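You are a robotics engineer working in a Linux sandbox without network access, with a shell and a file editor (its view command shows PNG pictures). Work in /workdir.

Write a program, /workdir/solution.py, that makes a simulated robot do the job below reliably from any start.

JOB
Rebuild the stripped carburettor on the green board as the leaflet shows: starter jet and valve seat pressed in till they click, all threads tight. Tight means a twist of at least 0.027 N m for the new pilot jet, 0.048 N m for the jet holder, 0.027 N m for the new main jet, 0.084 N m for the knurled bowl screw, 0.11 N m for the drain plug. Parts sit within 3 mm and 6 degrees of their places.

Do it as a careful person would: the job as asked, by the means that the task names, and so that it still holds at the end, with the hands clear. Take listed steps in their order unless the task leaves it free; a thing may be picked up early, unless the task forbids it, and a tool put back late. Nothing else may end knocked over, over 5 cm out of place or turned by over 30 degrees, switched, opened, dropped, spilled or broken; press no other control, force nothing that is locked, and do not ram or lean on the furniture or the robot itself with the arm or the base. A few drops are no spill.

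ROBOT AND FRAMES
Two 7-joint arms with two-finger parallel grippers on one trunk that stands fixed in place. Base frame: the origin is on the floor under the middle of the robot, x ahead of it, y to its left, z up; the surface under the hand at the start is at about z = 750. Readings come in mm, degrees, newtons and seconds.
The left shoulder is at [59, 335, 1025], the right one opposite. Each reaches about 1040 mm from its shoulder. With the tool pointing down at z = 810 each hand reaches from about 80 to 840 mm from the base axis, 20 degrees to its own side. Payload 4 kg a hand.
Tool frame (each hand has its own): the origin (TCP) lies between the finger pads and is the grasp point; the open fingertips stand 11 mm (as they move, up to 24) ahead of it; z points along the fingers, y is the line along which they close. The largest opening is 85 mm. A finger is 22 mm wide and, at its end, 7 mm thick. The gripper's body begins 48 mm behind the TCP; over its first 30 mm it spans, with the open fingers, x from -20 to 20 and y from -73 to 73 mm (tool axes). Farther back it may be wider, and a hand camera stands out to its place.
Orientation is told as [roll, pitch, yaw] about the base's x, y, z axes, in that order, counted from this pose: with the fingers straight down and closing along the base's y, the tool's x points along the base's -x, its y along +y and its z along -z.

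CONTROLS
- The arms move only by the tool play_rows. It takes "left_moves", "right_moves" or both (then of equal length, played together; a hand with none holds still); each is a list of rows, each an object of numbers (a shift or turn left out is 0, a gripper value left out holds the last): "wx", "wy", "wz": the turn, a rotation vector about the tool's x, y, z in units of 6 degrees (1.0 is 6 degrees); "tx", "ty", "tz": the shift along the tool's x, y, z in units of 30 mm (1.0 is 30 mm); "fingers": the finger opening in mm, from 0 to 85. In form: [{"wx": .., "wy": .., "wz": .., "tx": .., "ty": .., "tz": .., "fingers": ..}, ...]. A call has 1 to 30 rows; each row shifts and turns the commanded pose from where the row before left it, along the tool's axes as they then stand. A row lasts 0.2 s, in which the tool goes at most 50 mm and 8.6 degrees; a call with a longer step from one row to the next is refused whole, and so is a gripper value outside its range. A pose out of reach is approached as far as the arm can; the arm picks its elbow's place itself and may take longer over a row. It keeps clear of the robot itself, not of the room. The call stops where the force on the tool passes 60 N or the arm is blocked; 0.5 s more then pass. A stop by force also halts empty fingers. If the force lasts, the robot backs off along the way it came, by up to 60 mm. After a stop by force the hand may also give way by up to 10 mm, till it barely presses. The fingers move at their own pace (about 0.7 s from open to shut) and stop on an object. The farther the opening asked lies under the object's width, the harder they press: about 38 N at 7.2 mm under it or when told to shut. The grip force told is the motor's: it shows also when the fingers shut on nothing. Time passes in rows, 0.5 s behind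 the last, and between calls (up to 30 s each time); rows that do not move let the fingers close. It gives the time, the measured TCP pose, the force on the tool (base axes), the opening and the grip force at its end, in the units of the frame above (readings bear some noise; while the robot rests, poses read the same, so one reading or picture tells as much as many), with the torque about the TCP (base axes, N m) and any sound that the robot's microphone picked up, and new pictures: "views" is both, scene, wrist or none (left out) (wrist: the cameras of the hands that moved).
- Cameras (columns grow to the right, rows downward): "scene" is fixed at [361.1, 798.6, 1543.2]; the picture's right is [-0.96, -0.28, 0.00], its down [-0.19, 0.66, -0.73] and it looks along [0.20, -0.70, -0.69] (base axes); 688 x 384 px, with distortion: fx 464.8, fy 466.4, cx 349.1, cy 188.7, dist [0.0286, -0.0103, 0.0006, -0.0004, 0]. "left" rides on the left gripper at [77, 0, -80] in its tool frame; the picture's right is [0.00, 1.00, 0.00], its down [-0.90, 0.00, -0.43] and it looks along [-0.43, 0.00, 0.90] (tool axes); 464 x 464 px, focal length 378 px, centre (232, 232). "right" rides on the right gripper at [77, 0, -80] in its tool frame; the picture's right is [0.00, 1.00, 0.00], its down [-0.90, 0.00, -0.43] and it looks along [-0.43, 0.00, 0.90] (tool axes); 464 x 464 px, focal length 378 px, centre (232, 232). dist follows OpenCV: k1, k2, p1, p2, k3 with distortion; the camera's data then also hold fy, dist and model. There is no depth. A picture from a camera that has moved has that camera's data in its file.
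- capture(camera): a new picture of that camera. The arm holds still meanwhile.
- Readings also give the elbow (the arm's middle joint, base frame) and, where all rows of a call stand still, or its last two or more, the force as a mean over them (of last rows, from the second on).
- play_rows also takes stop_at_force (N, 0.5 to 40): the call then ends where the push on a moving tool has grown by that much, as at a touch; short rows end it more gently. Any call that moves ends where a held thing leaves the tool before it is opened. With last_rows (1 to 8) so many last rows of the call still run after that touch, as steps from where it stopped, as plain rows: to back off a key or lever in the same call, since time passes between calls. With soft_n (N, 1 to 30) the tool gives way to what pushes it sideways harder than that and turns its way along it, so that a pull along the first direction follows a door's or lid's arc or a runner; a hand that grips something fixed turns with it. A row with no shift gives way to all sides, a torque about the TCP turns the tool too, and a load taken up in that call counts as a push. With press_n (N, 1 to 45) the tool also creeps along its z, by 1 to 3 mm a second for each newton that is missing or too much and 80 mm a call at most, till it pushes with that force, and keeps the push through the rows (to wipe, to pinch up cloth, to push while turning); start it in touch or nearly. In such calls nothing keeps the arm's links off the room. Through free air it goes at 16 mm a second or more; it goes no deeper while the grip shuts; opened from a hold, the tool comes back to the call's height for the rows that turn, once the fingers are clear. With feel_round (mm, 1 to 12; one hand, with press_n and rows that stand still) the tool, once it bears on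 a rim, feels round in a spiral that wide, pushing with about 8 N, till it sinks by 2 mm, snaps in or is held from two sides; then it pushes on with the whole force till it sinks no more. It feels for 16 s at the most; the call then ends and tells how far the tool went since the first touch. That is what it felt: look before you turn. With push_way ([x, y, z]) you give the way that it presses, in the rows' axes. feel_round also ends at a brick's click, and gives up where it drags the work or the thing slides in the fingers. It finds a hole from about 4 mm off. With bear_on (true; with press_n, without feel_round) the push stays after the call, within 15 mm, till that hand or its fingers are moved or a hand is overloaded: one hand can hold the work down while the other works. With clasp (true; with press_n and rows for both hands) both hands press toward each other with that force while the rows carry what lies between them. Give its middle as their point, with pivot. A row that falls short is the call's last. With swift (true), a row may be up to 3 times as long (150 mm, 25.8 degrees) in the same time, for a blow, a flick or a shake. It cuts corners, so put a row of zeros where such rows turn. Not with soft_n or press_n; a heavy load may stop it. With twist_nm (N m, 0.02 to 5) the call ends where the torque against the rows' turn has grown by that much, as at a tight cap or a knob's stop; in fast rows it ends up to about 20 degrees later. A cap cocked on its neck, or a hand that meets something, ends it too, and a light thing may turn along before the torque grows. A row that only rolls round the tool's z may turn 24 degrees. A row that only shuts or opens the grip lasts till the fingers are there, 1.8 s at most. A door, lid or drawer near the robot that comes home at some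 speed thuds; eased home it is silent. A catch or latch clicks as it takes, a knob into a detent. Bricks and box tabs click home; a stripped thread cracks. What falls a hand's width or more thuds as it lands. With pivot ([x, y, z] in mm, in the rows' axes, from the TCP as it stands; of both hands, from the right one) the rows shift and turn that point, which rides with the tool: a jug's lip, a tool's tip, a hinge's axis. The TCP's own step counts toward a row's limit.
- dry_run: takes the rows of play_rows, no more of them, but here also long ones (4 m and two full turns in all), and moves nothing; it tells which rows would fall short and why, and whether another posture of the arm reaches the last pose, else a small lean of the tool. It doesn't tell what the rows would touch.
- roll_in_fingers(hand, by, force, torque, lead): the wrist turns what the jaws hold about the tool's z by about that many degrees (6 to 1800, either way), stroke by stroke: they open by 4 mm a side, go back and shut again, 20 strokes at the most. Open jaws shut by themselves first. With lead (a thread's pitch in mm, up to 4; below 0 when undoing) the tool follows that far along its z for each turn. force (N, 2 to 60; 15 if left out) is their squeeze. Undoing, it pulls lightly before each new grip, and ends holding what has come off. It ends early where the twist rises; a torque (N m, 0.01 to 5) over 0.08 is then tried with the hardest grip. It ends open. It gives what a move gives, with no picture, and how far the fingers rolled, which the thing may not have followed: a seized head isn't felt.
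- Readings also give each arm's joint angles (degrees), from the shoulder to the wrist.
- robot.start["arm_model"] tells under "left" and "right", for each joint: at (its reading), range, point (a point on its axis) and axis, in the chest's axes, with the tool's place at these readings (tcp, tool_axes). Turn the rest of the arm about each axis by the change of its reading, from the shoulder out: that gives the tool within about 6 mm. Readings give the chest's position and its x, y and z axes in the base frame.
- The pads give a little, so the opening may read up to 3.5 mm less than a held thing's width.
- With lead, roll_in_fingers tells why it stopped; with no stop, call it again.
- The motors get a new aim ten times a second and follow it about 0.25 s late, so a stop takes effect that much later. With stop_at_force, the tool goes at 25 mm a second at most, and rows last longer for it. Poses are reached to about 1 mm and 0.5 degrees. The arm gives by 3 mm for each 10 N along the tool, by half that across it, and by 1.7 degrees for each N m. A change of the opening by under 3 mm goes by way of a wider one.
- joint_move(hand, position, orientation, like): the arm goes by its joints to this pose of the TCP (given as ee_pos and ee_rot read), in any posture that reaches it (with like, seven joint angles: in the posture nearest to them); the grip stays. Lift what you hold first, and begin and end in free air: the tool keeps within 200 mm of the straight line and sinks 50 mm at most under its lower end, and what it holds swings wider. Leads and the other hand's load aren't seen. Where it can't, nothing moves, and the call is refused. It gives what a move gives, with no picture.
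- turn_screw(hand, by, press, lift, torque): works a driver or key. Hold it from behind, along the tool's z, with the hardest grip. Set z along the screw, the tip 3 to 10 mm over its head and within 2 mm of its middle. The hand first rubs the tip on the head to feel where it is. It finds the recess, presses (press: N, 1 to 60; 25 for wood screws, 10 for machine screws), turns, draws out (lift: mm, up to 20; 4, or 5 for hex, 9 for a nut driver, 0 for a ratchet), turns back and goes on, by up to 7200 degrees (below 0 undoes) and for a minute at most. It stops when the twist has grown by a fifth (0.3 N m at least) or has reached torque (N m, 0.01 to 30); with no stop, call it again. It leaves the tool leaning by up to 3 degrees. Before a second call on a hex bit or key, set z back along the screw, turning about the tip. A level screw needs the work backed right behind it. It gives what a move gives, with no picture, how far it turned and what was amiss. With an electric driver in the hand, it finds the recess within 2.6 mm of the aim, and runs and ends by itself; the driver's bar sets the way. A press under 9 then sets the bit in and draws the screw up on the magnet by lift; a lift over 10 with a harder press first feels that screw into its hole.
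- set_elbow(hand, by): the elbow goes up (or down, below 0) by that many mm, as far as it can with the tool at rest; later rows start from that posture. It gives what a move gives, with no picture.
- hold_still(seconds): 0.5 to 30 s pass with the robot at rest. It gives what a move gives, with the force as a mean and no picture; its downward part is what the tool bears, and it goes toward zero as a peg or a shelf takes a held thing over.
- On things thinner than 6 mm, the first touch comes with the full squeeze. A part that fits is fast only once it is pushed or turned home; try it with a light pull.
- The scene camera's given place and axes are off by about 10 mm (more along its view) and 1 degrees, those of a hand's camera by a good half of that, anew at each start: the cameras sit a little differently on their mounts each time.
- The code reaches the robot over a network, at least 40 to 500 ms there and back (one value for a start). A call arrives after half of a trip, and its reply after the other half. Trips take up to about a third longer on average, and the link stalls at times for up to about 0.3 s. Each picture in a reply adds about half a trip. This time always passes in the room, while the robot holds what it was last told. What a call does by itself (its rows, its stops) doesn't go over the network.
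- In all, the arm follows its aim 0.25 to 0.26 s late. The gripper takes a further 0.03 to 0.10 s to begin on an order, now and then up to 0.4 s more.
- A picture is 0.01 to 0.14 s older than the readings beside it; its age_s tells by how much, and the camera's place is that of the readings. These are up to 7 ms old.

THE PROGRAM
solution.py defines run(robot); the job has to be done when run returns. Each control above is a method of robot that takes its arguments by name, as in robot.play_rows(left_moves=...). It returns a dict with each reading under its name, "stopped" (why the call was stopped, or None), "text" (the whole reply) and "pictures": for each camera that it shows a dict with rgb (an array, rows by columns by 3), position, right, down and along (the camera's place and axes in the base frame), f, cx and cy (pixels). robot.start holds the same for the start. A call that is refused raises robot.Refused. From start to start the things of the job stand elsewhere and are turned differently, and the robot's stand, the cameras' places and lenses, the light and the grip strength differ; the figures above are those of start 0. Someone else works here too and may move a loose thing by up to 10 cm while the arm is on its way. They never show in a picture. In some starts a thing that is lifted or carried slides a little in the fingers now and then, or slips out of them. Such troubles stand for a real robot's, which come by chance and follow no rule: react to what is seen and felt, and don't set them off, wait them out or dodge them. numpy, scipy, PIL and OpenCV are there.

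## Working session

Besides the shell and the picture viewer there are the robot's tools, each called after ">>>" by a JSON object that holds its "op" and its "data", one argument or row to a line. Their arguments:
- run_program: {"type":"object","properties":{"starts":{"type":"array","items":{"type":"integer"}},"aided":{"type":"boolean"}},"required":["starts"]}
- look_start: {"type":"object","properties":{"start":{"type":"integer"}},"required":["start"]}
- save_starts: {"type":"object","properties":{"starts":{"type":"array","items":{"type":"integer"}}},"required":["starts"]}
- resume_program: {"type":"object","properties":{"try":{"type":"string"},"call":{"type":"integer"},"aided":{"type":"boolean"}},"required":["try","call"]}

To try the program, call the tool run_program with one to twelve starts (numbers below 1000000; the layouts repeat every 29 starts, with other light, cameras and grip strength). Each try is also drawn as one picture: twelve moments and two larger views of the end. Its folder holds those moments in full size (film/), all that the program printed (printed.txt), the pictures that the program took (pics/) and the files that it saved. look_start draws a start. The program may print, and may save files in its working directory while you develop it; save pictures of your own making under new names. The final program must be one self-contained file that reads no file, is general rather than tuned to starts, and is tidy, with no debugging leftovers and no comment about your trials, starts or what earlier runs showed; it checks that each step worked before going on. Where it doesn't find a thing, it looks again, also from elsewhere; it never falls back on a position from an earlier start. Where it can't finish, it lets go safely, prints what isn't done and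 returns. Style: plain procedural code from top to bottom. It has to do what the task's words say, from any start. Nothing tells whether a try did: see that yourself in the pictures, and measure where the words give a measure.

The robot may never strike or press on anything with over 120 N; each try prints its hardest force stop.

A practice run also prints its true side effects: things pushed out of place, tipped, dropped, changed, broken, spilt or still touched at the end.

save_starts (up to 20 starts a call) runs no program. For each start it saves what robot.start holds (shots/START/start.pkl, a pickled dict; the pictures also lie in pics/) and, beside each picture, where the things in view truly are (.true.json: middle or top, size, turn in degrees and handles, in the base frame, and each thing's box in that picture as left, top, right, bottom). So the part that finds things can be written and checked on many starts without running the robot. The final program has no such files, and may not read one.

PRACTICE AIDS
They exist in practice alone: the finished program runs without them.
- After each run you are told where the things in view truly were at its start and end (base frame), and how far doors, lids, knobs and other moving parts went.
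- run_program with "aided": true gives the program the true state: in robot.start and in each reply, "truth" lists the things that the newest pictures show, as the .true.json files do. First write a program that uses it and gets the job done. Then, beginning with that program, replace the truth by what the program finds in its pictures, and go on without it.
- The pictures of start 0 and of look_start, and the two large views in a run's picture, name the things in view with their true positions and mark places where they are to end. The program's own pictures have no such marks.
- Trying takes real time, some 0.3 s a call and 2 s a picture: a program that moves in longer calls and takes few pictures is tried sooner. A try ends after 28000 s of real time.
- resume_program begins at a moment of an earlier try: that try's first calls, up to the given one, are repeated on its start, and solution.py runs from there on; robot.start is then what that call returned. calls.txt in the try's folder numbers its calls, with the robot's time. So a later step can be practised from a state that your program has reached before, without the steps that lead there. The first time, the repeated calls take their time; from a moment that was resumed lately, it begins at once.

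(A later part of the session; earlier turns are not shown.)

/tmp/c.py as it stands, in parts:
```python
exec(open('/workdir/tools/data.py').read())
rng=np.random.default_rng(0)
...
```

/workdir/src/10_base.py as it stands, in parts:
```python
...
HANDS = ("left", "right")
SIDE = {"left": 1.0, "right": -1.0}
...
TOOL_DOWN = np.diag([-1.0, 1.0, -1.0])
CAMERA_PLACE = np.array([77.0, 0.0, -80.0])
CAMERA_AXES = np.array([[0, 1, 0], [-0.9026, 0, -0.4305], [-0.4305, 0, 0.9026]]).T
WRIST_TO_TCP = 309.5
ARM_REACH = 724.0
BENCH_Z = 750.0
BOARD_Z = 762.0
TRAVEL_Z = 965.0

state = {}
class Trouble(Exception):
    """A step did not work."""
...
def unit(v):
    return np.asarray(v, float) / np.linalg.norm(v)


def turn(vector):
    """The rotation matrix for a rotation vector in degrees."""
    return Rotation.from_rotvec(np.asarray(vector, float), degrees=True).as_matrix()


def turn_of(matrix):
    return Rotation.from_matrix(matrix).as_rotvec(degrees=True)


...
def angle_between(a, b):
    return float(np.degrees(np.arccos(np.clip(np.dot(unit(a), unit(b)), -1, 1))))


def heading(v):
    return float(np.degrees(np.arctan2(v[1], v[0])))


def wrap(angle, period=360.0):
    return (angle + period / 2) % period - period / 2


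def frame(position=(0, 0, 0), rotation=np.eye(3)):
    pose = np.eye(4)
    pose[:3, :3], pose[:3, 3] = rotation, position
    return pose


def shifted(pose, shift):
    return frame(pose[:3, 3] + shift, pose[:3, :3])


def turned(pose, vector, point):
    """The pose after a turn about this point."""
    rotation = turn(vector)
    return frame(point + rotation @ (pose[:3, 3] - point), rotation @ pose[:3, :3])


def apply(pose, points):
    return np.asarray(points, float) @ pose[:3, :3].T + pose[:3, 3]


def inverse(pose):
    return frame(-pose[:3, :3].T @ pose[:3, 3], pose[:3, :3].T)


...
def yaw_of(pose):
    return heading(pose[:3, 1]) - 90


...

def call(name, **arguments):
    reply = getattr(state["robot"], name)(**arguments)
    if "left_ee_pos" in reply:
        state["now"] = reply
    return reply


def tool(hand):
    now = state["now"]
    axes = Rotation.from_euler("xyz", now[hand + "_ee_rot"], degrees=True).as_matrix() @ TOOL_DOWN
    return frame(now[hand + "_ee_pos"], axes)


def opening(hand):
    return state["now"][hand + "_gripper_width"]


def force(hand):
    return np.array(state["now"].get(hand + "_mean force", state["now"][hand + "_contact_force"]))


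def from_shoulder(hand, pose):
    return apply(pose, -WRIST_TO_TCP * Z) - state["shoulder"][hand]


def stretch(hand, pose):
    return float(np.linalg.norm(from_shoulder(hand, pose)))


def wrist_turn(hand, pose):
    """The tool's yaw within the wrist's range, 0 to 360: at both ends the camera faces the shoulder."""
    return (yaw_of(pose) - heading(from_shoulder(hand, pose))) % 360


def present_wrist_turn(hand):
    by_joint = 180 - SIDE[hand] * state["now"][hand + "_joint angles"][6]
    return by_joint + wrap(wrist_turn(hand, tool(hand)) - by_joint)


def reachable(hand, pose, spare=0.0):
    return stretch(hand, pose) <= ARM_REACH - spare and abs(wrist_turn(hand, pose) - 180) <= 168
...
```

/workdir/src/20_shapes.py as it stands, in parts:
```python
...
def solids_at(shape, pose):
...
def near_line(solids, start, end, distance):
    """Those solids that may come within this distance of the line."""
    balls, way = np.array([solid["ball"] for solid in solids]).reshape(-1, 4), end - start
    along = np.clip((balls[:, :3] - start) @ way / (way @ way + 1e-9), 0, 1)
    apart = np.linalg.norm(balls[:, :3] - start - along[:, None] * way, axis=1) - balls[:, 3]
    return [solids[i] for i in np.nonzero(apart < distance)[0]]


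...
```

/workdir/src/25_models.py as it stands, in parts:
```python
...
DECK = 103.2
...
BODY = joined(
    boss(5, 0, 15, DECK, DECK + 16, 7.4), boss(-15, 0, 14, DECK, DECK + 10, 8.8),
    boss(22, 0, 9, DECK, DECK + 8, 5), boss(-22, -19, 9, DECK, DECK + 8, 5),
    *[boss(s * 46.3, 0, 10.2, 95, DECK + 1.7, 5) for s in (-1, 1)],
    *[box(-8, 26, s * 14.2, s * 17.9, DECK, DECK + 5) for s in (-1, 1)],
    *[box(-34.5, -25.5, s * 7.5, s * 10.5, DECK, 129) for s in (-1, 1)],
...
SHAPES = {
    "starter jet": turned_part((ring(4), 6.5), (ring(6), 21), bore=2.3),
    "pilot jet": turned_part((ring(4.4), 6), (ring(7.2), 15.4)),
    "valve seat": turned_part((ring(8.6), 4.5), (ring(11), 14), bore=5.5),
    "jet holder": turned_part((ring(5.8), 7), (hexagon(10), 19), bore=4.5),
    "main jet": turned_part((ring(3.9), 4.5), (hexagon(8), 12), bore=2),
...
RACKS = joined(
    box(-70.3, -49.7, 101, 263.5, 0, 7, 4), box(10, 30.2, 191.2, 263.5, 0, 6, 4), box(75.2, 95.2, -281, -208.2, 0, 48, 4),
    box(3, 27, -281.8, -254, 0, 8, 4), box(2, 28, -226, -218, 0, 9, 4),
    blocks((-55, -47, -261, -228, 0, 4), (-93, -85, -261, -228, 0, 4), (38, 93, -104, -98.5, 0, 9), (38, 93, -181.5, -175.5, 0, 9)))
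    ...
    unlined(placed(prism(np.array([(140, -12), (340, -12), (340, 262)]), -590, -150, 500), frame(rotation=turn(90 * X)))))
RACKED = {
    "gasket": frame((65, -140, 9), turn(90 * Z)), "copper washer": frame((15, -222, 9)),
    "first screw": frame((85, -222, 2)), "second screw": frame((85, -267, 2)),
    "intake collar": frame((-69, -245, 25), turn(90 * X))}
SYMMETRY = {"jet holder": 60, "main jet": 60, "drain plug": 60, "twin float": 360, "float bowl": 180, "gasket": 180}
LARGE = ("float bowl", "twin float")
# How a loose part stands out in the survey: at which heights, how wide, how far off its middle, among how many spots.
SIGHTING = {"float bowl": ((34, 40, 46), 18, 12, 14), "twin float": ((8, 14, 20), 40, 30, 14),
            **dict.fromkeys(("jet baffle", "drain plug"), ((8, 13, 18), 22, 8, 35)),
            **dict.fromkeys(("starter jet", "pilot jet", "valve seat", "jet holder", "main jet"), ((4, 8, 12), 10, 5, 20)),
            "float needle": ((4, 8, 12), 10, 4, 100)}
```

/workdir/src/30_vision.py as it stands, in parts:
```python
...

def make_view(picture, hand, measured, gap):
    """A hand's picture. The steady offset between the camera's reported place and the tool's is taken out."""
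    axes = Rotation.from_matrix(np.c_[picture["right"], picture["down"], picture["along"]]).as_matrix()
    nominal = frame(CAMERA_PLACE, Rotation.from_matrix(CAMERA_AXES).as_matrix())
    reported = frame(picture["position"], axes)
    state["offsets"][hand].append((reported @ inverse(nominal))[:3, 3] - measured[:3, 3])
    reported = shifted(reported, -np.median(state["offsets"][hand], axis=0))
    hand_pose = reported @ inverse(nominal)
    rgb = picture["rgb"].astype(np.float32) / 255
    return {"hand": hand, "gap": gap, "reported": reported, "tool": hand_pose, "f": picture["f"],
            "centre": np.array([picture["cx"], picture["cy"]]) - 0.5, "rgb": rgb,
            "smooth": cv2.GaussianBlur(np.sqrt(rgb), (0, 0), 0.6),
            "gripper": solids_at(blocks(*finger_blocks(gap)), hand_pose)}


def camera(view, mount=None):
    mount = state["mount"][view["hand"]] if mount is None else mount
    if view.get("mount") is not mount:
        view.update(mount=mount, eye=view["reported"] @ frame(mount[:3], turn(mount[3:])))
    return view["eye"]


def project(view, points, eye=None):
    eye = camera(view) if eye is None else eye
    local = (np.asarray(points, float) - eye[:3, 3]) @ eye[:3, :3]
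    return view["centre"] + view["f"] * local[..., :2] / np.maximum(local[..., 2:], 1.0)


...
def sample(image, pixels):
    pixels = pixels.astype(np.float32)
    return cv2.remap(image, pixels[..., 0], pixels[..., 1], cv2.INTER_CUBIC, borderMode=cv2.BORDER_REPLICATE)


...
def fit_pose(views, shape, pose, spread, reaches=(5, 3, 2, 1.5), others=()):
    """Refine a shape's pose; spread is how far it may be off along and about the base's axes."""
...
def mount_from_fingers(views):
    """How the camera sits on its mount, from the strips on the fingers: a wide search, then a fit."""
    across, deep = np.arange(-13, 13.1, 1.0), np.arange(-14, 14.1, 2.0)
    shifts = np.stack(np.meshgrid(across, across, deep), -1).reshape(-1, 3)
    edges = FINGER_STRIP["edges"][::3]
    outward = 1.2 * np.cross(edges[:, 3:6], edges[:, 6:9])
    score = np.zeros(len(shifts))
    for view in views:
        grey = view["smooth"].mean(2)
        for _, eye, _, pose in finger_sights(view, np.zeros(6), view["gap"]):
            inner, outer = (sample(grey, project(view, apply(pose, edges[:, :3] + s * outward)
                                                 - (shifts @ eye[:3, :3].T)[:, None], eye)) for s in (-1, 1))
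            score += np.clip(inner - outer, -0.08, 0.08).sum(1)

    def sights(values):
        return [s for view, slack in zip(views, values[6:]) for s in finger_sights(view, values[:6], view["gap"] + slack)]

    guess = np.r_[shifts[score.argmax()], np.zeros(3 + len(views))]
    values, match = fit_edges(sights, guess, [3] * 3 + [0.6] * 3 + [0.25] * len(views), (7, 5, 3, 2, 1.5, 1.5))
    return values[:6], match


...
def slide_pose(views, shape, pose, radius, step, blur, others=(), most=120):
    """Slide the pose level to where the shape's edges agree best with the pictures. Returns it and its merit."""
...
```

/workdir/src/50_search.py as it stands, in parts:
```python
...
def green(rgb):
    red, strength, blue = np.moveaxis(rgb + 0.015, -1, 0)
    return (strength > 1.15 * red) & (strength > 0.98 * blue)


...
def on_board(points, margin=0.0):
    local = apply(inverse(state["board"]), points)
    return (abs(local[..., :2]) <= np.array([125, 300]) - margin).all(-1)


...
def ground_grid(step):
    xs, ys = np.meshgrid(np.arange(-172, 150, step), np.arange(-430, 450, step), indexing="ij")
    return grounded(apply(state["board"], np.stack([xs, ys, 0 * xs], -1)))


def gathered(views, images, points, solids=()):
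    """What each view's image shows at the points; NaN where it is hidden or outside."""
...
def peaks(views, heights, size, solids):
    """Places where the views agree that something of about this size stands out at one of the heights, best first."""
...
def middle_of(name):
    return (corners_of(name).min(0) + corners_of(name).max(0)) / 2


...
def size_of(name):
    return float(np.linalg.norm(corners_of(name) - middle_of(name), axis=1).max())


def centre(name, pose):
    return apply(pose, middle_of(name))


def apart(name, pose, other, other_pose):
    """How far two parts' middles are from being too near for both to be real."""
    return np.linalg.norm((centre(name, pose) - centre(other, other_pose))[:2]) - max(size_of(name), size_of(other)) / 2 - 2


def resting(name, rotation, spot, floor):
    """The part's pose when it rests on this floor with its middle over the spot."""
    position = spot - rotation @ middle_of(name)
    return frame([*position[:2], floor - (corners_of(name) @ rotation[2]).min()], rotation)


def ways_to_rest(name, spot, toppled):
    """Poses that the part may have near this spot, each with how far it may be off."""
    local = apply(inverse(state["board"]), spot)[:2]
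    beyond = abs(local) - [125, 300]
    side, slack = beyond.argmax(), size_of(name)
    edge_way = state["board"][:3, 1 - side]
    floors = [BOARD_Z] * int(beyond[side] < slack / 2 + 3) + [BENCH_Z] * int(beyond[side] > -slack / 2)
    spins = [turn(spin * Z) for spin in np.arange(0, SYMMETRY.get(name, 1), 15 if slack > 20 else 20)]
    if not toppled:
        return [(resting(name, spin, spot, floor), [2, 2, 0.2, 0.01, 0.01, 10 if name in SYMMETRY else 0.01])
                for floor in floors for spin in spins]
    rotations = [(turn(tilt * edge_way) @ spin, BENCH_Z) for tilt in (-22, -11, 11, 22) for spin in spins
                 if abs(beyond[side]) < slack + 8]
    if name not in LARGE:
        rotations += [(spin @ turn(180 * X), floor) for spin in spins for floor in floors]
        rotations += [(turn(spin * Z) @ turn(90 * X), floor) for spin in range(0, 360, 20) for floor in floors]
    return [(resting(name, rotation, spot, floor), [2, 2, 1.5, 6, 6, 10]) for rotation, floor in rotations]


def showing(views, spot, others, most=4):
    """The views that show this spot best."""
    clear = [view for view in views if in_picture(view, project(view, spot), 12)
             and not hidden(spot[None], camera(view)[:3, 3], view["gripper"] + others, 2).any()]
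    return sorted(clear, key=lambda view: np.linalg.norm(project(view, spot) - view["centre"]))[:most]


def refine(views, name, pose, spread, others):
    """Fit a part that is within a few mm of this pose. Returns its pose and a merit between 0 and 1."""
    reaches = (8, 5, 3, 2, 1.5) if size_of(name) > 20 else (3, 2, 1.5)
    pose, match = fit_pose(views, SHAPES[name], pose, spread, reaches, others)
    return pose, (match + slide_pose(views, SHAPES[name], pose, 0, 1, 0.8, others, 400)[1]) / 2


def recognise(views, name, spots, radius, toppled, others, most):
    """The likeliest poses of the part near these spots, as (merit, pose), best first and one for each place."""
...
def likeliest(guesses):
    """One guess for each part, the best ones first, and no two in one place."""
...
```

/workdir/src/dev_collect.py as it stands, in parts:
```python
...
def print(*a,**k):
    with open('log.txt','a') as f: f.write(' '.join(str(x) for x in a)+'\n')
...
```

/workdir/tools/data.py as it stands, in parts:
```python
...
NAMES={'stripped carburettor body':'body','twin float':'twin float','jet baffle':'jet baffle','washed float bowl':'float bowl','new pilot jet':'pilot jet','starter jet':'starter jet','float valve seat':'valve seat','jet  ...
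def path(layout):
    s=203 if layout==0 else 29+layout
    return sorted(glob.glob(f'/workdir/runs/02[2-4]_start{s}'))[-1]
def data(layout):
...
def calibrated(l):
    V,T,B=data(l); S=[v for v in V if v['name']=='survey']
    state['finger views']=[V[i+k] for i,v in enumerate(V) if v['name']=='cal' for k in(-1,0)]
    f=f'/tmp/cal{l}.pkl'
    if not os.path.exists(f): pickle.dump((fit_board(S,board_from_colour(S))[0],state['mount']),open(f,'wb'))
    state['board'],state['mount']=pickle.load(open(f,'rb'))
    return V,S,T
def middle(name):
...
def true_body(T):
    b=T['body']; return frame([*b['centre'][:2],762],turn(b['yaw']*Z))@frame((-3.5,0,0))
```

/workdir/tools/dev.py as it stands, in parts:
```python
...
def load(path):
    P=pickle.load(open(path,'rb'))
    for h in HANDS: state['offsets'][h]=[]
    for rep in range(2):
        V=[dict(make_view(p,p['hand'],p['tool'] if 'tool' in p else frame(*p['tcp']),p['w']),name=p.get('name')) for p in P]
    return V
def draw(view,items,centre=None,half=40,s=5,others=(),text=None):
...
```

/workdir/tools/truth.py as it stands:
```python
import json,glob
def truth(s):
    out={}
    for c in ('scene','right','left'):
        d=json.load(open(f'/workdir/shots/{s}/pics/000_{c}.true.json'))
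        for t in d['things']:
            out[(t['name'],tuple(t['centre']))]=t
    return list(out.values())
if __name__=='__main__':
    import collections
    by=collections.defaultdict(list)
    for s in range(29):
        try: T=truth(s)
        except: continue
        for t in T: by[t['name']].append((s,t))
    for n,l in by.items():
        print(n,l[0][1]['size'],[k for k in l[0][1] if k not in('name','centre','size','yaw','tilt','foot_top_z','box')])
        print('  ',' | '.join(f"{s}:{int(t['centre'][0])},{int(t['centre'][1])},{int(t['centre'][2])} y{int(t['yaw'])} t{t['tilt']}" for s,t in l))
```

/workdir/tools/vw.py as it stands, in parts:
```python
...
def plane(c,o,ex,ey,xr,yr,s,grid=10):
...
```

```bash
cd /workdir; python3 - <<'E'
p='/workdir/src/30_vision.py'; s=open(p).read()
a=s.index('def make_view('); b=s.index('    rgb = picture["rgb"]')
s=s[:a]+'''def make_view(picture, hand, measured, gap):
    """A hand's picture. The hand's pose comes from the camera's, less its steady offsets from the tool's reading."""
    nominal = frame(CAMERA_PLACE, Rotation.from_matrix(CAMERA_AXES).as_matrix())
    axes = Rotation.from_matrix(np.c_[picture["right"], picture["down"], picture["along"]]).as_matrix()
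    hand_pose = frame(picture["position"], axes) @ inverse(nominal)
    state["offsets"][hand].append(np.c_[hand_pose[:3, :3], np.eye(3), hand_pose[:3, 3] - measured[:3, 3]])
    terms, offsets = np.hsplit(np.vstack(state["offsets"][hand]), [6])
    steady = np.linalg.solve(terms.T @ terms + np.diag([0.01] * 3 + [0.1, 0.1, 2]), terms.T @ offsets[:, 0])
    hand_pose = shifted(hand_pose, -terms[-3:] @ steady)
'''+s[b:]
s=s.replace('"reported": reported, "tool"','"nominal": hand_pose @ nominal, "tool"').replace('view["reported"] @ frame(mount','view["nominal"] @ frame(mount')
s=s.replace("np.arange(-13, 13.1, 1.0), np.arange(-14, 14.1, 2.0)","np.arange(-16, 16.1, 1.0), np.arange(-22, 22.1, 2.0)")
open(p,'w').write(s)
p='/workdir/tools/data.py'; s=open(p).read()
s=s.replace("    if not os.path.exists(f): pickle.dump((","    if not os.path.exists(f):\n        for k,h in enumerate(HANDS): state['mount'][h]=mount_from_fingers(state['finger views'][2*k:2*k+2])[0]\n        pickle.dump((")
open(p,'w').write(s)
E
rm /tmp/cal13.pkl; grep -n reported src/*.py; cat > /tmp/b.py <<'E'
exec(open('/workdir/tools/data.py').read())
def redness(views,pose):
    out=[]
    for v in views:
        eye=apply(inverse(pose),camera(v)[:3,3]); side=unit([*eye[:2],0])
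        def red(z,r):
            pts=np.array([turn(a*Z)@side*r+dz*Z+z*Z for a in(-40,0,40) for dz in(-.6,0,.6)])
            c=sample(v['smooth'],project(v,apply(pose,pts))[None])[0].mean(0); return (c[0]-c[1])/(c[0]+c[1]+.1)
        out.append(red(1.3,1.75)-red(9,2.45))
    return np.mean(out)
for l in range(29):
    V,S,T=calibrated(l); n='float needle'; c=np.array(T[n]['centre']); Bp=true_body(T)
    sol=solids_at(RACKS,state['board'])+solids_at(BODY,Bp)
    vs=[v for v in V if NAMES.get(v['name'])==n]
    m,p=recognise(vs,n,[c],5,l==14,[],3)[0]; m2,p2=recognise(vs,n,[c],5,1,[],3)[0]
    G,_=pickle.load(open(f'/tmp/F{l}.pkl','rb'))
    bad=[redness(showing(S,centre(n,q),sol),q) for mm,k,q in G if k==n and mm>.3 and min(np.linalg.norm(centre(n,q)-t['centre']) for t in T.values())>10]
    print(l,'close %.2f %.3f flipped %.3f survey %.3f'%(m,redness(vs,p),redness(vs,p2),redness(showing(S,c,sol),p)),np.sort(bad)[::-1][:3]*10)
E
python3 /tmp/b.py & python3 /tmp/c.py "[13]"; wait
```

```text
13 sta 58,49(177)/41 pilT 16,45(92)/37 val 62,42(174)/35 hol 63,30(179)/37 mai 57,34(177)/32 nee 41,43(178)/29 baf 68,68(178)/35 dra 61,33(177)/33 | empty [12, 30] 5s
0 close 0.48 0.092 flipped 0.103 survey 0.050 [  nan -0.24]
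1 close 0.30 0.018 flipped 0.007 survey 0.003 [ 0.04 -0.02 -0.1 ]
2 close 0.44 0.083 flipped 0.067 survey 0.026 [ 0.04 -0.01]
3 close 0.43 0.042 flipped -0.008 survey 0.003 [0.32 0.12 0.05]
4 close 0.45 0.116 flipped 0.067 survey 0.045 [ 0.04  0.01 -0.  ]
5 close 0.42 0.034 flipped 0.036 survey -0.032 [ 0.03 -0.01 -0.07]
6 close 0.37 0.061 flipped 0.018 survey 0.009 [ 0.04 -0.   -0.03]
7 close 0.41 0.031 flipped -0.002 survey 0.008 [ 0.01 -0.03 -0.37]
8 close 0.54 0.134 flipped 0.074 survey 0.042 [ 0.04 -0.08 -0.09]
9 close 0.45 0.042 flipped -0.014 survey 0.010 [ 0.06  0.01 -0.05]
10 close 0.50 0.115 flipped 0.059 survey 0.037 [  nan   nan -0.01]
11 close 0.49 0.114 flipped 0.061 survey 0.052 [  nan -0.03 -0.04]
12 close 0.51 0.043 flipped 0.089 survey 0.048 [0.17 0.09 0.03]
13 close 0.41 0.114 flipped 0.033 survey 0.049 [ 0.05  0.02 -0.05]
14 close 0.38 0.026 flipped 0.026 survey 0.007 [ 0.16  0.05 -0.03]
15 close 0.48 0.094 flipped 0.077 survey 0.044 [ nan 0.03]
16 close 0.55 0.117 flipped 0.030 survey 0.027 [-0.02]
17 close 0.46 0.089 flipped 0.050 survey 0.053 [  nan -0.05 -0.11]
18 close 0.34 0.036 flipped -0.011 survey 0.021 [0.1  0.08 0.05]
19 close 0.46 0.072 flipped 0.047 survey 0.024 [  nan -0.01 -0.11]
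20 close 0.51 0.083 flipped 0.063 survey 0.031 [ 0.03 -0.01]
21 close 0.51 0.103 flipped 0.054 survey 0.053 [0.37 0.05 0.04]
22 close 0.52 0.096 flipped 0.041 survey 0.036 [0.04 0.02 0.01]
23 close 0.37 0.014 flipped 0.011 survey 0.006 [-0.03 -0.1 ]
24 close 0.61 0.085 flipped 0.099 survey 0.048 [ 0.03 -0.02 -0.03]
25 close 0.41 0.097 flipped 0.052 survey 0.016 [ 0.05 -0.01]
26 close 0.36 0.047 flipped -0.003 survey 0.018 [ 0.09  0.03 -0.01]
27 close 0.31 -0.005 flipped -0.035 survey -0.010 [ nan 0.06]
28 close 0.50 0.075 flipped 0.074 survey 0.002 [ 0.06  0.   -0.01]
numpy/_core/fromnumeric.py:3860: RuntimeWarning: Mean of empty slice.
  return _methods._mean(a, axis=axis, dtype=dtype,
numpy/_core/_methods.py:144: RuntimeWarning: invalid value encountered in scalar divide
  ret = ret.dtype.type(ret / rcount)
```

```bash
cd /workdir; cat > /tmp/b.py <<'E'
exec(open('/workdir/tools/data.py').read())
rows=[]
for l,n in ((21,'valve seat'),(28,'valve seat'),(14,'float needle')):
    V,S,T=calibrated(l); c=np.array(T[n]['centre']); G,Bp=pickle.load(open(f'/tmp/F{l}.pkl','rb'))
    sol=solids_at(RACKS,state['board'])+solids_at(BODY,Bp)
    for k,p in RACKED.items(): sol+=solids_at(SHAPES[k],state['board']@p)
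    P=[p for p,s in peaks(S,(4,8,12),10,sol)]; spot=[p for p in P if np.linalg.norm((p-c)[:2])<12][0]
    m,p=recognise([v for v in V if NAMES.get(v['name'])==n],n,[c],5,1,[],3)[0]
    near=showing(S,spot,sol); print(l,'true pose slide',slide_pose(near,SHAPES[n],p,3,1,.8,(),80)[1],refine(near,n,p,[2,2,1.5,6,6,10],sol)[1],len(showing(S,spot,sol,9)))
    print([(round(m,2),np.round(centre(n,q)-c),round(angle_between(q[:3,2],p[:3,2]))) for m,q in recognise(S,n,[spot],7,1,sol,3)])
    best=[max([slide_pose(showing(S,s,sol),SHAPES[n],q,7,1,.8,(),80)[1] for q,_ in ways_to_rest(n,s,1)]) for s in P[:20 if l!=14 else 100]]
    print(np.sort(best)[::-1][:24],best[[i for i,s in enumerate(P) if s is spot][0]])
    q=likeliest(G)[n][1]; print(apply(inverse(state['board']),centre(n,q)))
    vs=showing(S,centre(n,q),sol); ims=[draw(v,[(SHAPES[n],p)],half=20,s=5) for v in near]+[draw(v,[(SHAPES[n],q)],half=20,s=5) for v in vs]
    rows.append(np.hstack(ims+[ims[0]*0]*(8-len(ims))))
cv2.imwrite('/workdir/v/b.png',np.vstack(rows))
E
python3 /tmp/b.py
```

```text
21 true pose slide 0.22387940477506624 0.43520314591804476 6
[(0.35, array([-2.,  1.,  1.]), 90)]
[0.54 0.54 0.37 0.37 0.32 0.31 0.26 0.26 0.26 0.24 0.22 0.21 0.2  0.2  0.2  0.2  0.19 0.17 0.17 0.07] 0.2623836341148056
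[-93.54 -15.68   4.11]
28 true pose slide 0.1681281062433701 0.37011189085974705 6
[(0.3, array([-2.,  2.,  0.]), 142)]
[0.53 0.47 0.44 0.41 0.34 0.34 0.33 0.28 0.2  0.19 0.17 0.15 0.15 0.14 0.14 0.14 0.11 0.1  0.09 0.07] 0.19079704725767263
[-96.63  14.46   5.03]
14 true pose slide 0.17957831741343314 0.36665318475817793 5
[(0.39, array([-1.,  1., -1.]), 5)]
[0.35 0.31 0.29 0.29 0.28 0.28 0.28 0.28 0.27 0.25 0.25 0.25 0.25 0.24 0.24 0.23 0.22 0.22 0.22 0.22 0.21 0.21 0.21 0.21] 0.17225375862137615
[ 122.   -411.12  -12.28]
```

View /workdir/v/b.png

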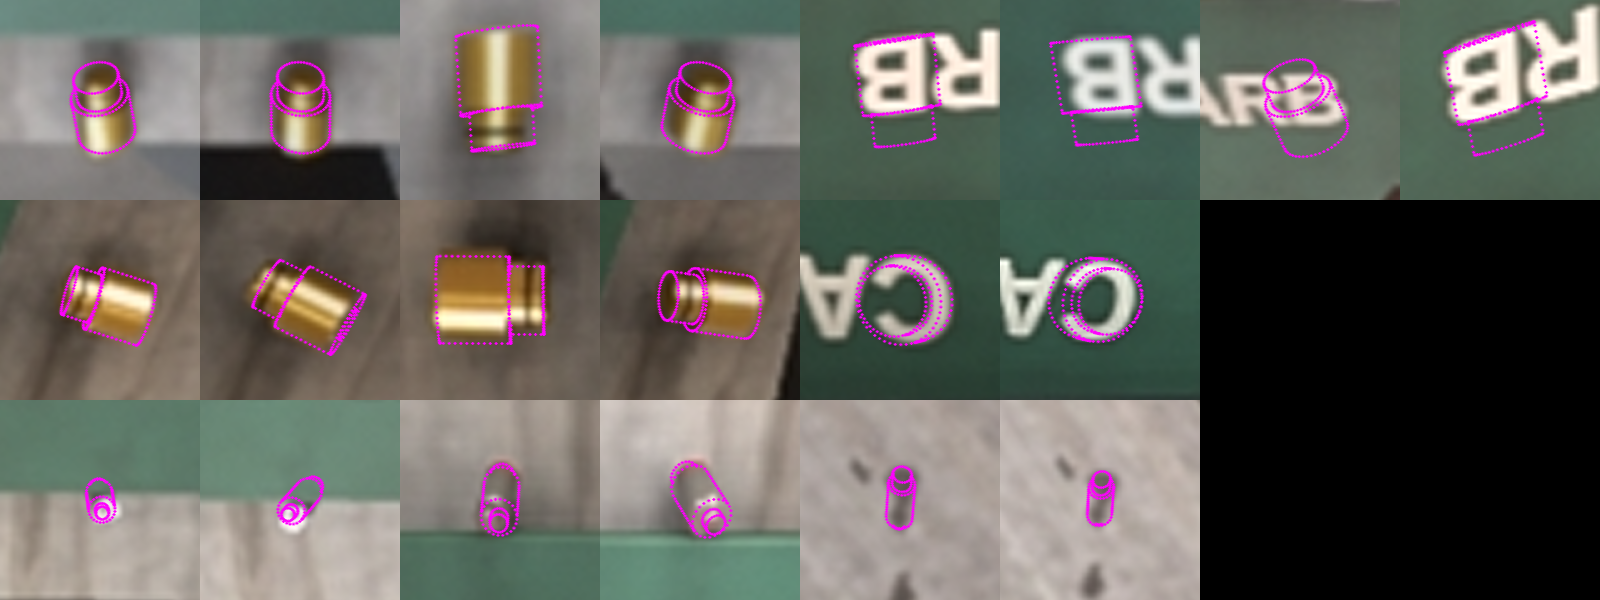

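```bash
cd /workdir; cat > /tmp/b.py <<'E'
exec(open('/workdir/tools/dev.py').read())
s=pickle.load(open('/workdir/shots/0/start.pkl','rb')); m=s['arm_model']
print(type(m),m.keys() if hasattr(m,'keys') else '')
print(m['left']); print(m['right'])
E
python3 /tmp/b.py | cut -c1-1500; grep -h -i -m3 "dry" runs/*/calls.txt | head -3; grep -h -A3 "TEXT" runs/*/log.txt | cut -c1-400 | head -12
```

```text
<class 'dict'> dict_keys(['left', 'right'])
{'at': [-9.25, 14.25, -41.47, 79.98, 9.36, 89.22, 148.55], 'range': [[-175.0, 175.0], [-126.0, 126.0], [-175.0, 175.0], [2.0, 145.0], [-175.0, 175.0], [-117.0, 117.0], [-175.0, 175.0]], 'point': [[60.0, 330.0, -128.4], [59.1, 335.3, 0.0], [109.2, 349.9, 203.9], [157.0, 352.9, 408.9], [331.6, 238.7, 407.2], [421.8, 183.3, 405.8], [421.8, 183.1, 238.4]], 'axis': [[0.0, 0.0, -1.0], [-0.1608, 0.987, 0.0], [0.2429, 0.0396, 0.9692], [0.513, 0.8428, -0.163], [0.853, -0.5218, -0.013], [0.5218, 0.8531, -0.0003], [0.0004, -0.0005, -1.0]], 'slides': [False, False, False, False, False, False, False], 'tcp': [421.8, 183.0, 96.3], 'tool_axes': [[-1.0, 0.0, -0.0004], [0.0, 1.0, -0.0005], [0.0004, -0.0005, -1.0]]}
{'at': [-34.94, 30.5, -71.64, 84.65, 28.9, 85.44, 143.47], 'range': [[-175.0, 175.0], [-126.0, 126.0], [-175.0, 175.0], [2.0, 145.0], [-175.0, 175.0], [-117.0, 117.0], [-175.0, 175.0]], 'point': [[60.0, -330.0, -128.4], [56.9, -334.4, 0.0], [140.8, -400.8, 181.3], [225.2, -457.3, 365.6], [389.2, -329.1, 352.3], [474.0, -266.2, 343.9], [474.0, -266.0, 176.5]], 'axis': [[0.0, 0.0, 1.0], [0.5727, 0.8198, 0.0], [-0.4161, 0.2907, -0.8616], [-0.49, 0.7265, 0.4817], [-0.8015, -0.5928, 0.0788], [-0.5947, 0.804, 0.0], [-0.0006, -0.0005, 1.0]], 'slides': [False, False, False, False, False, False, False], 'tcp': [474.1, -265.9, 34.4], 'tool_axes':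 [[-1.0, 0.0007, -0.0006], [0.0007, 1.0, 0.0005], [0.0006, 0.0005, -1.0]]}
    TEXT ['fingers rolled: 2.0', 'strokes: 2', 'stopped: the twist at the wrist rose to the torque asked for']
measure pilot jet [21.84 -0.06  7.04] yaw 2 0.67 body [ 0.31 -0.43  0.42] 0.61
at tip [22.43 -0.94 16.49] tilt 0.5 yaw 0.0 w 15.0 g 0.1 F [ 0.7 -0.4  0.3] M [-0.02, 0.02, 0.01] t 115.3 | stop: None
rolled tip [21.96  0.24 17.06] tilt 0.4 yaw -180.3 w 12.9 g 0.1 F [-0.17 -0.05 -0.11] M [-0.02, -0.02, -0.01] t 137.6 | stop: None
--
    TEXT ['fingers rolled: 360.0', 'strokes: 3']
measure pilot jet [21.9  -0.02  6.01] yaw -2 0.65 body [-0.06  0.31 -0.02] 0.61
at tip [21.7   0.41 17.31] tilt 0.5 yaw -0.1 w 14.3 g 0.1 F [ 0.2  0.7 -0.5] M [0.01, 0.0, 0.03] t 153.8 | stop: None
rolled tip [21.71  0.01 16.59] tilt 0.4 yaw -119.7 w 13.0 g 0.1 F [-0.19 -0.08  0.02] M [0.01, 0.0, -0.02] t 180.6 | stop: the twist at the wrist rose to the torque asked for
--
    TEXT ['fingers rolled: 211.0', 'strokes: 5', 'stopped: the twist at the wrist rose to the torque asked for']
measure pilot jet [21.88  0.02  5.89] yaw 4 0.69 body [-0.22  0.2  -0.37] 0.62
```

```bash
cd /workdir; cp -r src /tmp/src_old; python3 - <<'E'
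p='/workdir/src/10_base.py'; s=open(p).read()
a=s.index('def call(')
s=s[:a]+'''def call(name, **arguments):
    try:
        reply = getattr(state["robot"], name)(**arguments)
    except state["robot"].Refused as refusal:
        raise Trouble(f"{name} was refused: {refusal}") from refusal
    if "left_ee_pos" in reply:
        state["now"] = reply
    state["heard"] += str(reply.get("heard", ""))
    return reply


def tool(hand):
    now = state["now"]
    axes = Rotation.from_euler("xyz", now[hand + "_ee_rot"], degrees=True).as_matrix() @ TOOL_DOWN
    return frame(now[hand + "_ee_pos"], axes)


def opening(hand):
    return state["now"][hand + "_gripper_width"]


def from_shoulder(hand, pose):
    return apply(pose, -WRIST_TO_TCP * Z) - state["shoulder"][hand]


def stretch(hand, pose):
    return float(np.linalg.norm(from_shoulder(hand, pose)))


def nearest_hand(point):
    return min(HANDS, key=lambda hand: np.linalg.norm(point - state["shoulder"][hand]))


def wrist_turn(hand, pose):
    """The tool's yaw within the wrist's range, 0 to 360: at both ends the camera faces the shoulder."""
    return (yaw_of(pose) - heading(from_shoulder(hand, pose))) % 360


def present_wrist_turn(hand):
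    by_joint = 180 - SIDE[hand] * state["now"][hand + "_joint angles"][6]
    return by_joint + wrap(wrist_turn(hand, tool(hand)) - by_joint)


def wrist_bend(hand, pose):
    """With the elbow up: the angle from the forearm to the tool, and how far that bend is out of the arm's plane."""
    way, span = unit(from_shoulder(hand, pose)), stretch(hand, pose)
    along = (UPPER_ARM ** 2 - FOREARM ** 2 + span ** 2) / (2 * span)
    forearm = (span - along) * way - np.sqrt(max(UPPER_ARM ** 2 - along ** 2, 0)) * unit(Z - way[2] * way)
    return angle_between(forearm, pose[:3, 2]), angle_between(np.cross(forearm, pose[:3, 2]), np.cross(Z, way))


def reachable(hand, pose, spare=0.0):
    if not 290 <= stretch(hand, pose) <= ARM_REACH - spare or abs(wrist_turn(hand, pose) - 180) > 168:
        return False
    bend, twist = wrist_bend(hand, pose)
    return pose[2, 2] < -0.99 or (18 < bend < 108 and twist < 100)


def leaned(hand, pose, point=None):
    """The pose, leaned outward about the point (or the TCP) as far as the arm needs to reach it."""
    point = pose[:3, 3] if point is None else point
    axis = unit(np.cross(point - state["shoulder"][hand], Z))
    for lean in range(46):
        result = turned(pose, lean * axis, point)
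        if stretch(hand, result) <= ARM_REACH - 2:
            break
    return result


def row(shift=(0, 0, 0), rotation=(0, 0, 0), fingers=None):
    values = np.r_[np.asarray(shift) / 30, np.asarray(rotation) / 6]
    result = dict(zip(("tx", "ty", "tz", "wx", "wy", "wz"), map(float, values)))
    if fingers is not None:
        result["fingers"] = float(np.clip(fingers, 0, 85))
    return result


def way_through(hand, poses, step):
    """Poses a row apart along straight lines; the tool turns the way that the wrist's range allows."""
    way, wrist = [tool(hand)], present_wrist_turn(hand)
    for end in poses:
        start = way[-1]
        spin = wrap(yaw_of(end) - yaw_of(start))
        wrist += spin - wrap(heading(from_shoulder(hand, end)) - heading(from_shoulder(hand, start)))
        if abs(spin) >= 5:
            spin, wrist = spin + wrist_turn(hand, end) - wrist, wrist_turn(hand, end)
        lean = turn_of(start[:3, :3].T @ turn(-spin * Z) @ end[:3, :3])
        shift = end[:3, 3] - start[:3, 3]
        count = int(max(np.linalg.norm(shift) / step, (abs(spin) + np.linalg.norm(lean)) / 8.2)) + 1
        way += [frame(start[:3, 3] + s * shift, turn(s * spin * Z) @ start[:3, :3] @ turn(s * lean))
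                for s in np.linspace(0, 1, count + 1)[1:]]
    return way


def play(hand, rows, **options):
    """Play the rows. Returns whether they ended at a touch or twist that the options ask for."""
    for first in range(0, len(rows), 30):
        stopped = call("play_rows", **{hand + "_moves": rows[first:first + 30]}, **options)["stopped"]
        if stopped and not options:
            raise Trouble(stopped)
        if stopped:
            return True
    return False


def move(hand, *poses, step=45.0, fingers=None, **options):
    way = way_through(hand, poses, step)
    steps = [inverse(a) @ b for a, b in zip(way, way[1:])]
    return play(hand, [row(s[:3, 3], turn_of(s[:3, :3]), fingers) for s in steps], **options)


def settle(hand, goal, tolerance=0.5):
    """Correct the tool's pose till it is at the goal."""
    for _ in range(4):
        miss = inverse(goal) @ tool(hand)
        if np.linalg.norm(miss[:3, 3]) < tolerance and np.linalg.norm(turn_of(miss[:3, :3])) < tolerance:
            return
        move(hand, goal)
    if np.linalg.norm(tool(hand)[:3, 3] - goal[:3, 3]) > tolerance + 2:
        raise Trouble("the arm does not reach its goal")


def set_fingers(hand, gap):
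    play(hand, [row(fingers=gap), row()])


def begin(robot):
    chest = np.array(robot.start["chest position"])
    state.update(robot=robot, now=robot.start, heard="", busy=None, held=None, fitted={}, guesses=[], empty=[],
                 reserved=[], offsets={hand: [] for hand in HANDS}, mount={hand: np.zeros(6) for hand in HANDS},
                 shoulder={hand: chest + [59.0, 335.0 * SIDE[hand], 0.0] for hand in HANDS})
'''
s=s.replace("TRAVEL_Z = 965.0\n","").replace("WRIST_TO_TCP = 309.5\n","UPPER_ARM, FOREARM, WRIST_TO_TCP = 420.0, 315.0, 309.5\n")
open(p,'w').write(s)

p='/workdir/src/50_search.py'; s=open(p).read()
a=s.index('def refine(')
s=s[:a]+'''def colour_at(views, points):
    return np.mean([sample(view["rgb"], project(view, points)[None])[0] for view in views], (0, 1))


def brassy(views, spot):
    red, _, blue = colour_at(views, spot + np.array(list(product((-1.5, 0, 1.5), repeat=3)))) + 0.02
    return (red - blue) / (red + blue) > 0.17


def colour_merit(views, name, pose):
    """The jets and the seat are of brass; the needle is grey, with a red tip."""
    if name in BRASS:
        return 0.0 if brassy(views, centre(name, pose)) else -0.2
    if name != "float needle":
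        return 0.0
    redness = []
    for view in views:
        toward = unit(apply(inverse(pose), camera(view)[:3, 3]) * [1, 1, 0])
        facing = np.array([turn(angle * Z) @ toward for angle in (-40, 0, 40)])
        tip, stem = (np.sqrt(abs(colour_at([view], apply(pose, radius * facing + z * Z)))) for radius, z in ((1.75, 1.3), (2.45, 9)))
        redness.append((tip[0] - tip[1]) / (tip[0] + tip[1] + 0.1) - (stem[0] - stem[1]) / (stem[0] + stem[1] + 0.1))
    return float(np.clip(np.mean(redness), -0.1, 0.1))


def refine(views, name, pose, spread, others):
    """Fit a part that is within a few mm of this pose. Returns a merit between 0 and 1, and its pose."""
    reaches = (8, 5, 3, 2, 1.5) if size_of(name) > 20 else (3, 2, 1.5)
    pose, match = fit_pose(views, SHAPES[name], pose, spread, reaches, others)
    agreement = slide_pose(views, SHAPES[name], pose, 0, 1, 0.8, others, 400)[1]
    return (match + agreement) / 2 + colour_merit(views, name, pose), pose


def recognise(views, name, spots, radius, toppled, others):
    """Guesses at the part's pose near these spots, at most one for each."""
    step, blur = (3.0, 2.5) if size_of(name) > 20 else (1.0, 0.8)
    tries = []
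    for spot in spots:
        near = showing(views, spot, others)
        slid = [(*slide_pose(near, SHAPES[name], pose, radius, step, blur, (), 80), spread)
                for pose, spread in ways_to_rest(name, spot, toppled) if near]
        tries += [(near, sorted(slid, key=lambda t: -t[1]))] if slid else []
    guesses = []
    for near, slid in sorted(tries, key=lambda t: -t[1][0][1])[:60 if name == "float needle" else 6]:
        best = slid[:1 if len(spots) > 30 else 4]
        merit, pose = max((refine(near, name, pose, spread, others) for pose, _, spread in best), key=lambda fit: fit[0])
        merit -= 0.0 if not toppled else 0.03 if pose[2, 2] > 0.8 else 0.1 if name == "float needle" else 0.04
        if (merit > 0.26 and len(showing(views, centre(name, pose), others)) >= min(2, len(views))
                and all(np.linalg.norm(centre(name, pose) - spot) > 5 for spot in state["empty"])):
            guesses.append({"name": name, "pose": pose, "merit": merit})
    return guesses


def same_place(guess, other):
    way = centre(guess["name"], guess["pose"]) - centre(other["name"], other["pose"])
    return np.linalg.norm(way[:2]) < max(size_of(guess["name"]), size_of(other["name"])) / 2 + 2


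def likeliest(guesses):
    """One guess for each part, the best ones first, and no two in one place."""
    chosen = {}
    for guess in sorted(guesses, key=lambda guess: -guess["merit"]):
        if guess["name"] not in chosen and not any(same_place(guess, other) for other in chosen.values()):
            chosen[guess["name"]] = guess
    return chosen


def search(views, names, others):
    """Add guesses at where these parts are: standing, and toppled if that fits poorly."""
    spots = {}
    for toppled, name in product((False, True), names):
        chosen = likeliest(state["guesses"])
        if name not in chosen or chosen[name]["merit"] < 0.52:
            heights, size, radius, count = SIGHTING[name]
            if size not in spots:
                spots[size] = [spot for spot, _ in peaks(views, heights, size, others)]
            sure = [solid for guess in chosen.values() if guess["merit"] > 0.52
                    for solid in solids_at(SHAPES[guess["name"]], guess["pose"])]
            free = [spot for spot in spots[size][:count] if not near_line(sure, spot, spot, -2)
                    and (near := showing(views, spot, others)) and (name not in BRASS or brassy(near, spot))]
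            state["guesses"] += recognise(views, name, free, radius + 2 * toppled, toppled, others)


def body_from_survey(views, shape):
    """The body's stand lies in a large patch of the board that no view shows green."""
    grid = ground_grid(2.0)
    seen_green = np.nansum(gathered(views, [green(view["rgb"]) for view in views], grid + 8 * Z), 0) > 0.5
    covered = ndimage.binary_closing(~seen_green & on_board(grid, 3), iterations=2)
    patches, count = ndimage.label(ndimage.binary_opening(covered, np.hypot(*np.ogrid[-12:13, -12:13]) <= 12))
    tries = []
    for patch in range(1, count + 1):
        place = grid[patches == patch].mean(0)
        near = showing(views, place + DECK * Z, [], 5)
        tries += [(*slide_pose(near, shape, frame(place, turn(yaw * Z)), 44, 3, 3.0), near) for yaw in range(0, 360, 6)]
    fits = [fit_pose(near, shape, pose, [4, 4, 0.1, 0.01, 0.01, 4], (9, 6, 4, 2, 1.5))
            for pose, _, near in sorted(tries, key=lambda t: -t[1])[:4]]
    return max(fits, key=lambda fit: fit[1], default=(None, 0.0))
'''
a=s.index('def apart('); b=s.index('def resting(')
s=s[:a]+s[b:]
s=s.replace('''        rotations += [(spin @ turn(180 * X), floor) for spin in spins for floor in floors]
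''','''        rotations += [(spin @ turn(180 * X), floor) for spin in spins for floor in floors
                      if name not in ("float needle", "jet baffle")]
''')
open(p,'w').write(s)
p='/workdir/src/25_models.py'; s=open(p).read()
s=s.replace('LARGE = ("float bowl", "twin float")','LARGE = ("float bowl", "twin float")\nBRASS = ("starter jet", "pilot jet", "valve seat", "jet holder", "main jet")')
s=s.replace('''**dict.fromkeys(("starter jet", "pilot jet", "valve seat", "jet holder", "main jet"), ((4, 8, 12), 10, 5, 20)),''','''**dict.fromkeys(BRASS, ((4, 8, 12), 10, 5, 30)),''')
s=s.replace('"intake collar": frame((-69, -245, 25), turn(90 * X))}','"intake collar": frame((-69, -245, 25), turn(90 * Z) @ LYING)}')
s=s.replace('RACKED = {','LYING = turn(-90 * Y)\nRACKED = {')
open(p,'w').write(s)
E
cat > /tmp/a.py <<'E'
exec(open('/workdir/tools/data.py').read())
def err(n,p,T):
    return np.linalg.norm(apply(p,middle_of(n))-T[n]['centre'])
for l in eval(sys.argv[1]):
    V,S,T=calibrated(l); t0=time.time()
    Bp=true_body(T); out=[str(l)]
    sol=solids_at(RACKS,state['board'])+solids_at(BODY,Bp)
    for n,p in RACKED.items(): sol+=solids_at(SHAPES[n],state['board']@p)
    search(S,list(SIGHTING),sol); G=state['guesses']; C=likeliest(G)
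    pickle.dump((G,Bp),open(f'/tmp/F{l}.pkl','wb'))
    for n in SIGHTING:
        R=sorted([(g['merit'],g['pose']) for g in G if g['name']==n and all(not same_place(g,o) or o['merit']<g['merit'] for k,o in C.items() if k!=n)],key=lambda r:-r[0])
        k=[i for i,r in enumerate(R) if err(n,r[1],T)<5]; bad=[r[0] for r in R if err(n,r[1],T)>=5]
        out.append('%s%s %s/%.0f'%(n.replace('float ','').replace('jet ','')[:3],'T' if T[n]['tilt']>3 else '','%.0f%s'%(100*R[k[0]][0],'#%d'%k[0] if k[0] else '') if k else '--',100*max(bad+[0])))
    br=[]
    for n in BRASS:
        c=np.array(T[n]['centre']); r,_,b=colour_at(showing(S,c,sol),c+np.array(list(product((-1.5,0,1.5),repeat=3))))+.02; br.append((r-b)/(r+b))
    print('|'.join(out),'brass %.2f %.0fs'%(min(br),time.time()-t0),flush=True)
E
export OMP_NUM_THREADS=1 OPENBLAS_NUM_THREADS=1; (timeout 570 python3 /tmp/a.py "range(0,29,2)" > /tmp/o0 2>&1 & timeout 570 python3 /tmp/a.py "range(1,29,2)" > /tmp/o1 2>&1; wait); cat /tmp/o0 /tmp/o1 | sort -n
```

```text
0|bow 61/26|twiT 45/33|baf 68/27|dra 59/31|sta 49/0|pil 55/0|val 55/0|hol 55/0|mai 56/0|nee 44#1/45 brass 0.36 35s
1|bowT 49/41|twi 55/35|baf 66/0|dra 42/33|sta 54/0|pil 53/0|val 49/0|hol 57/0|mai 55/0|nee 34/30 brass 0.32 39s
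2|bowT 47/35|twiT 56/33|baf 77/0|dra 58/28|sta 60/0|pil 62/0|val 72/0|hol 57/0|mai 64/0|nee 53/30 brass 0.18 29s
3|bow 63/30|twi 62/34|baf 82/0|dra 64/32|sta 65/0|pil 59/0|val 69/0|hol 64/0|mai 67/0|nee 40/36 brass 0.31 26s
4|bow 63/0|twi 62/36|baf 80/0|dra 56/0|sta 56/0|pil 65/0|val 66/0|hol 64/0|mai --/0|nee 48/31 brass 0.14 24s
5|bow 62/0|twiT 55/33|baf 80/0|dra 55/32|sta --/0|pil 61/0|val 69/0|hol 66/0|mai 64/0|nee 38#1/42 brass 0.18 32s
6|bowT 53/31|twi 57/35|baf 73/0|dra 47/37|sta 61/0|pil 62/0|val 65/0|hol 57/0|mai 60/0|nee 45/31 brass 0.28 30s
7|bow 59/0|twi 60/32|baf 72/0|dra 60/29|sta 62/0|pil 56/0|val 66/0|hol 58/0|mai 62/0|nee 43/33 brass 0.22 24s
8|bow 63/29|twi 63/39|baf 82/0|dra 54/28|sta 63/0|pil 68/0|val 73/0|hol 66/0|mai 64/0|nee 60/28 brass 0.28 17s
9|bow 65/0|twi 61/32|baf 75/0|dra 48/38|sta 62/0|pilT 54/0|val 48/0|hol 59/0|maiT 56/0|nee 44/34 brass 0.32 33s
10|bow 64/0|twi 60/27|baf 69/27|dra 58/33|sta 55/0|pil 62/0|val 61/0|hol 64/0|mai 64/0|nee 50/39 brass 0.37 27s
11|bow 63/28|twi 59/37|baf 77/0|dra 54/35|sta 62/0|pil 66/0|val 69/0|hol 66/0|mai 60/0|nee 53/29 brass 0.32 19s
12|bow 67/0|twi 52/33|baf 63/0|dra 53/32|sta 56/0|pil 56/0|val 60/0|hol 60/0|mai 68/0|nee 49/35 brass 0.35 25s
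13|bow 61/28|twi 52/33|baf 72/0|dra 58/34|sta 55/0|pilT 44/0|val 64/0|hol 60/0|mai 54/0|nee 51/33 brass 0.30 30s
14|bow 64/0|twiT 58/33|baf 80/26|dra 63/29|sta 63/0|pil 65/0|val 68/0|hol 65/0|mai 63/0|neeT --/35 brass 0.23 27s
15|bow 62/31|twi 53/27|baf 67/0|dra 47/33|sta 51/0|pil 59/0|val 65/0|hol 59/0|mai 50/0|nee 56/32 brass 0.32 19s
16|bowT 58/43|twiT 54/45|baf 72/0|dra 65/34|sta 64/0|pil 68/0|val 70/0|hol 63/0|mai 65/0|nee 53/28 brass 0.38 23s
17|bow 66/0|twi 55/29|baf 78/0|dra 62/32|sta 58/0|pil 61/0|val 69/0|hol 59/0|mai 59/0|nee 46/35 brass 0.36 24s
18|bow 61/0|twi 62/0|baf 70/0|dra 56/0|sta 65/0|pil 56/0|val 61/0|holT 49/0|mai 64/0|nee 38#1/42 brass 0.34 29s
19|bow 53/0|twi 61/35|baf 80/0|dra 62/31|sta 64/0|pilT 48/0|val 69/0|hol 62/0|mai 64/0|nee 52/37 brass 0.34 27s
20|bowT 49/37|twi 60/37|baf 75/0|dra 57/29|sta 56/0|pil 61/0|val 63/0|hol 61/0|mai 65/0|nee 57/33 brass 0.32 22s
21|bowT 52/31|twi 56/28|baf 75/0|dra 60/31|sta 69/0|pil 64/0|valT 35/0|hol 61/0|mai 64/0|nee 53/31 brass 0.22 20s
22|bow 65/0|twi 52/35|baf 76/0|dra 65/31|sta 53/0|pil 63/0|val 64/0|hol 58/0|mai 47/0|nee 45/34 brass 0.32 27s
23|bowT 42/34|twiT 61/29|baf 76/0|dra 50/34|sta 57/0|pil 60/0|val 71/0|hol 66/0|mai 61/0|nee 46/36 brass 0.19 37s
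24|bow 65/30|twi 63/34|baf 78/28|dra 52/33|sta 58/0|pil 65/0|valT 50/0|hol 66/0|mai 64/0|nee 57/32 brass 0.28 16s
25|bow 56/0|twi 51/45|baf 68/27|dra 42/34|sta 50/0|pil 54/0|val 58/0|hol 53/0|mai 52/0|nee 39/34 brass 0.34 43s
26|bow 67/0|twiT 56/31|baf 74/0|dra 53/0|sta 57/0|pil --/0|val 69/0|hol 65/0|mai 65/0|nee 39/36 brass 0.16 37s
27|bow 64/0|twi 57/32|baf 68/0|dra 57/30|sta 56/0|pil 59/0|val 67/0|hol 65/0|mai 57/0|nee 38/32 brass 0.38 27s
28|bow 58/0|twi 52/37|baf 71/0|dra 49/34|sta 52/0|pil 54/0|valT 27#1/29|hol 60/0|mai 65/29|nee 39/34 brass 0.30 35s
```

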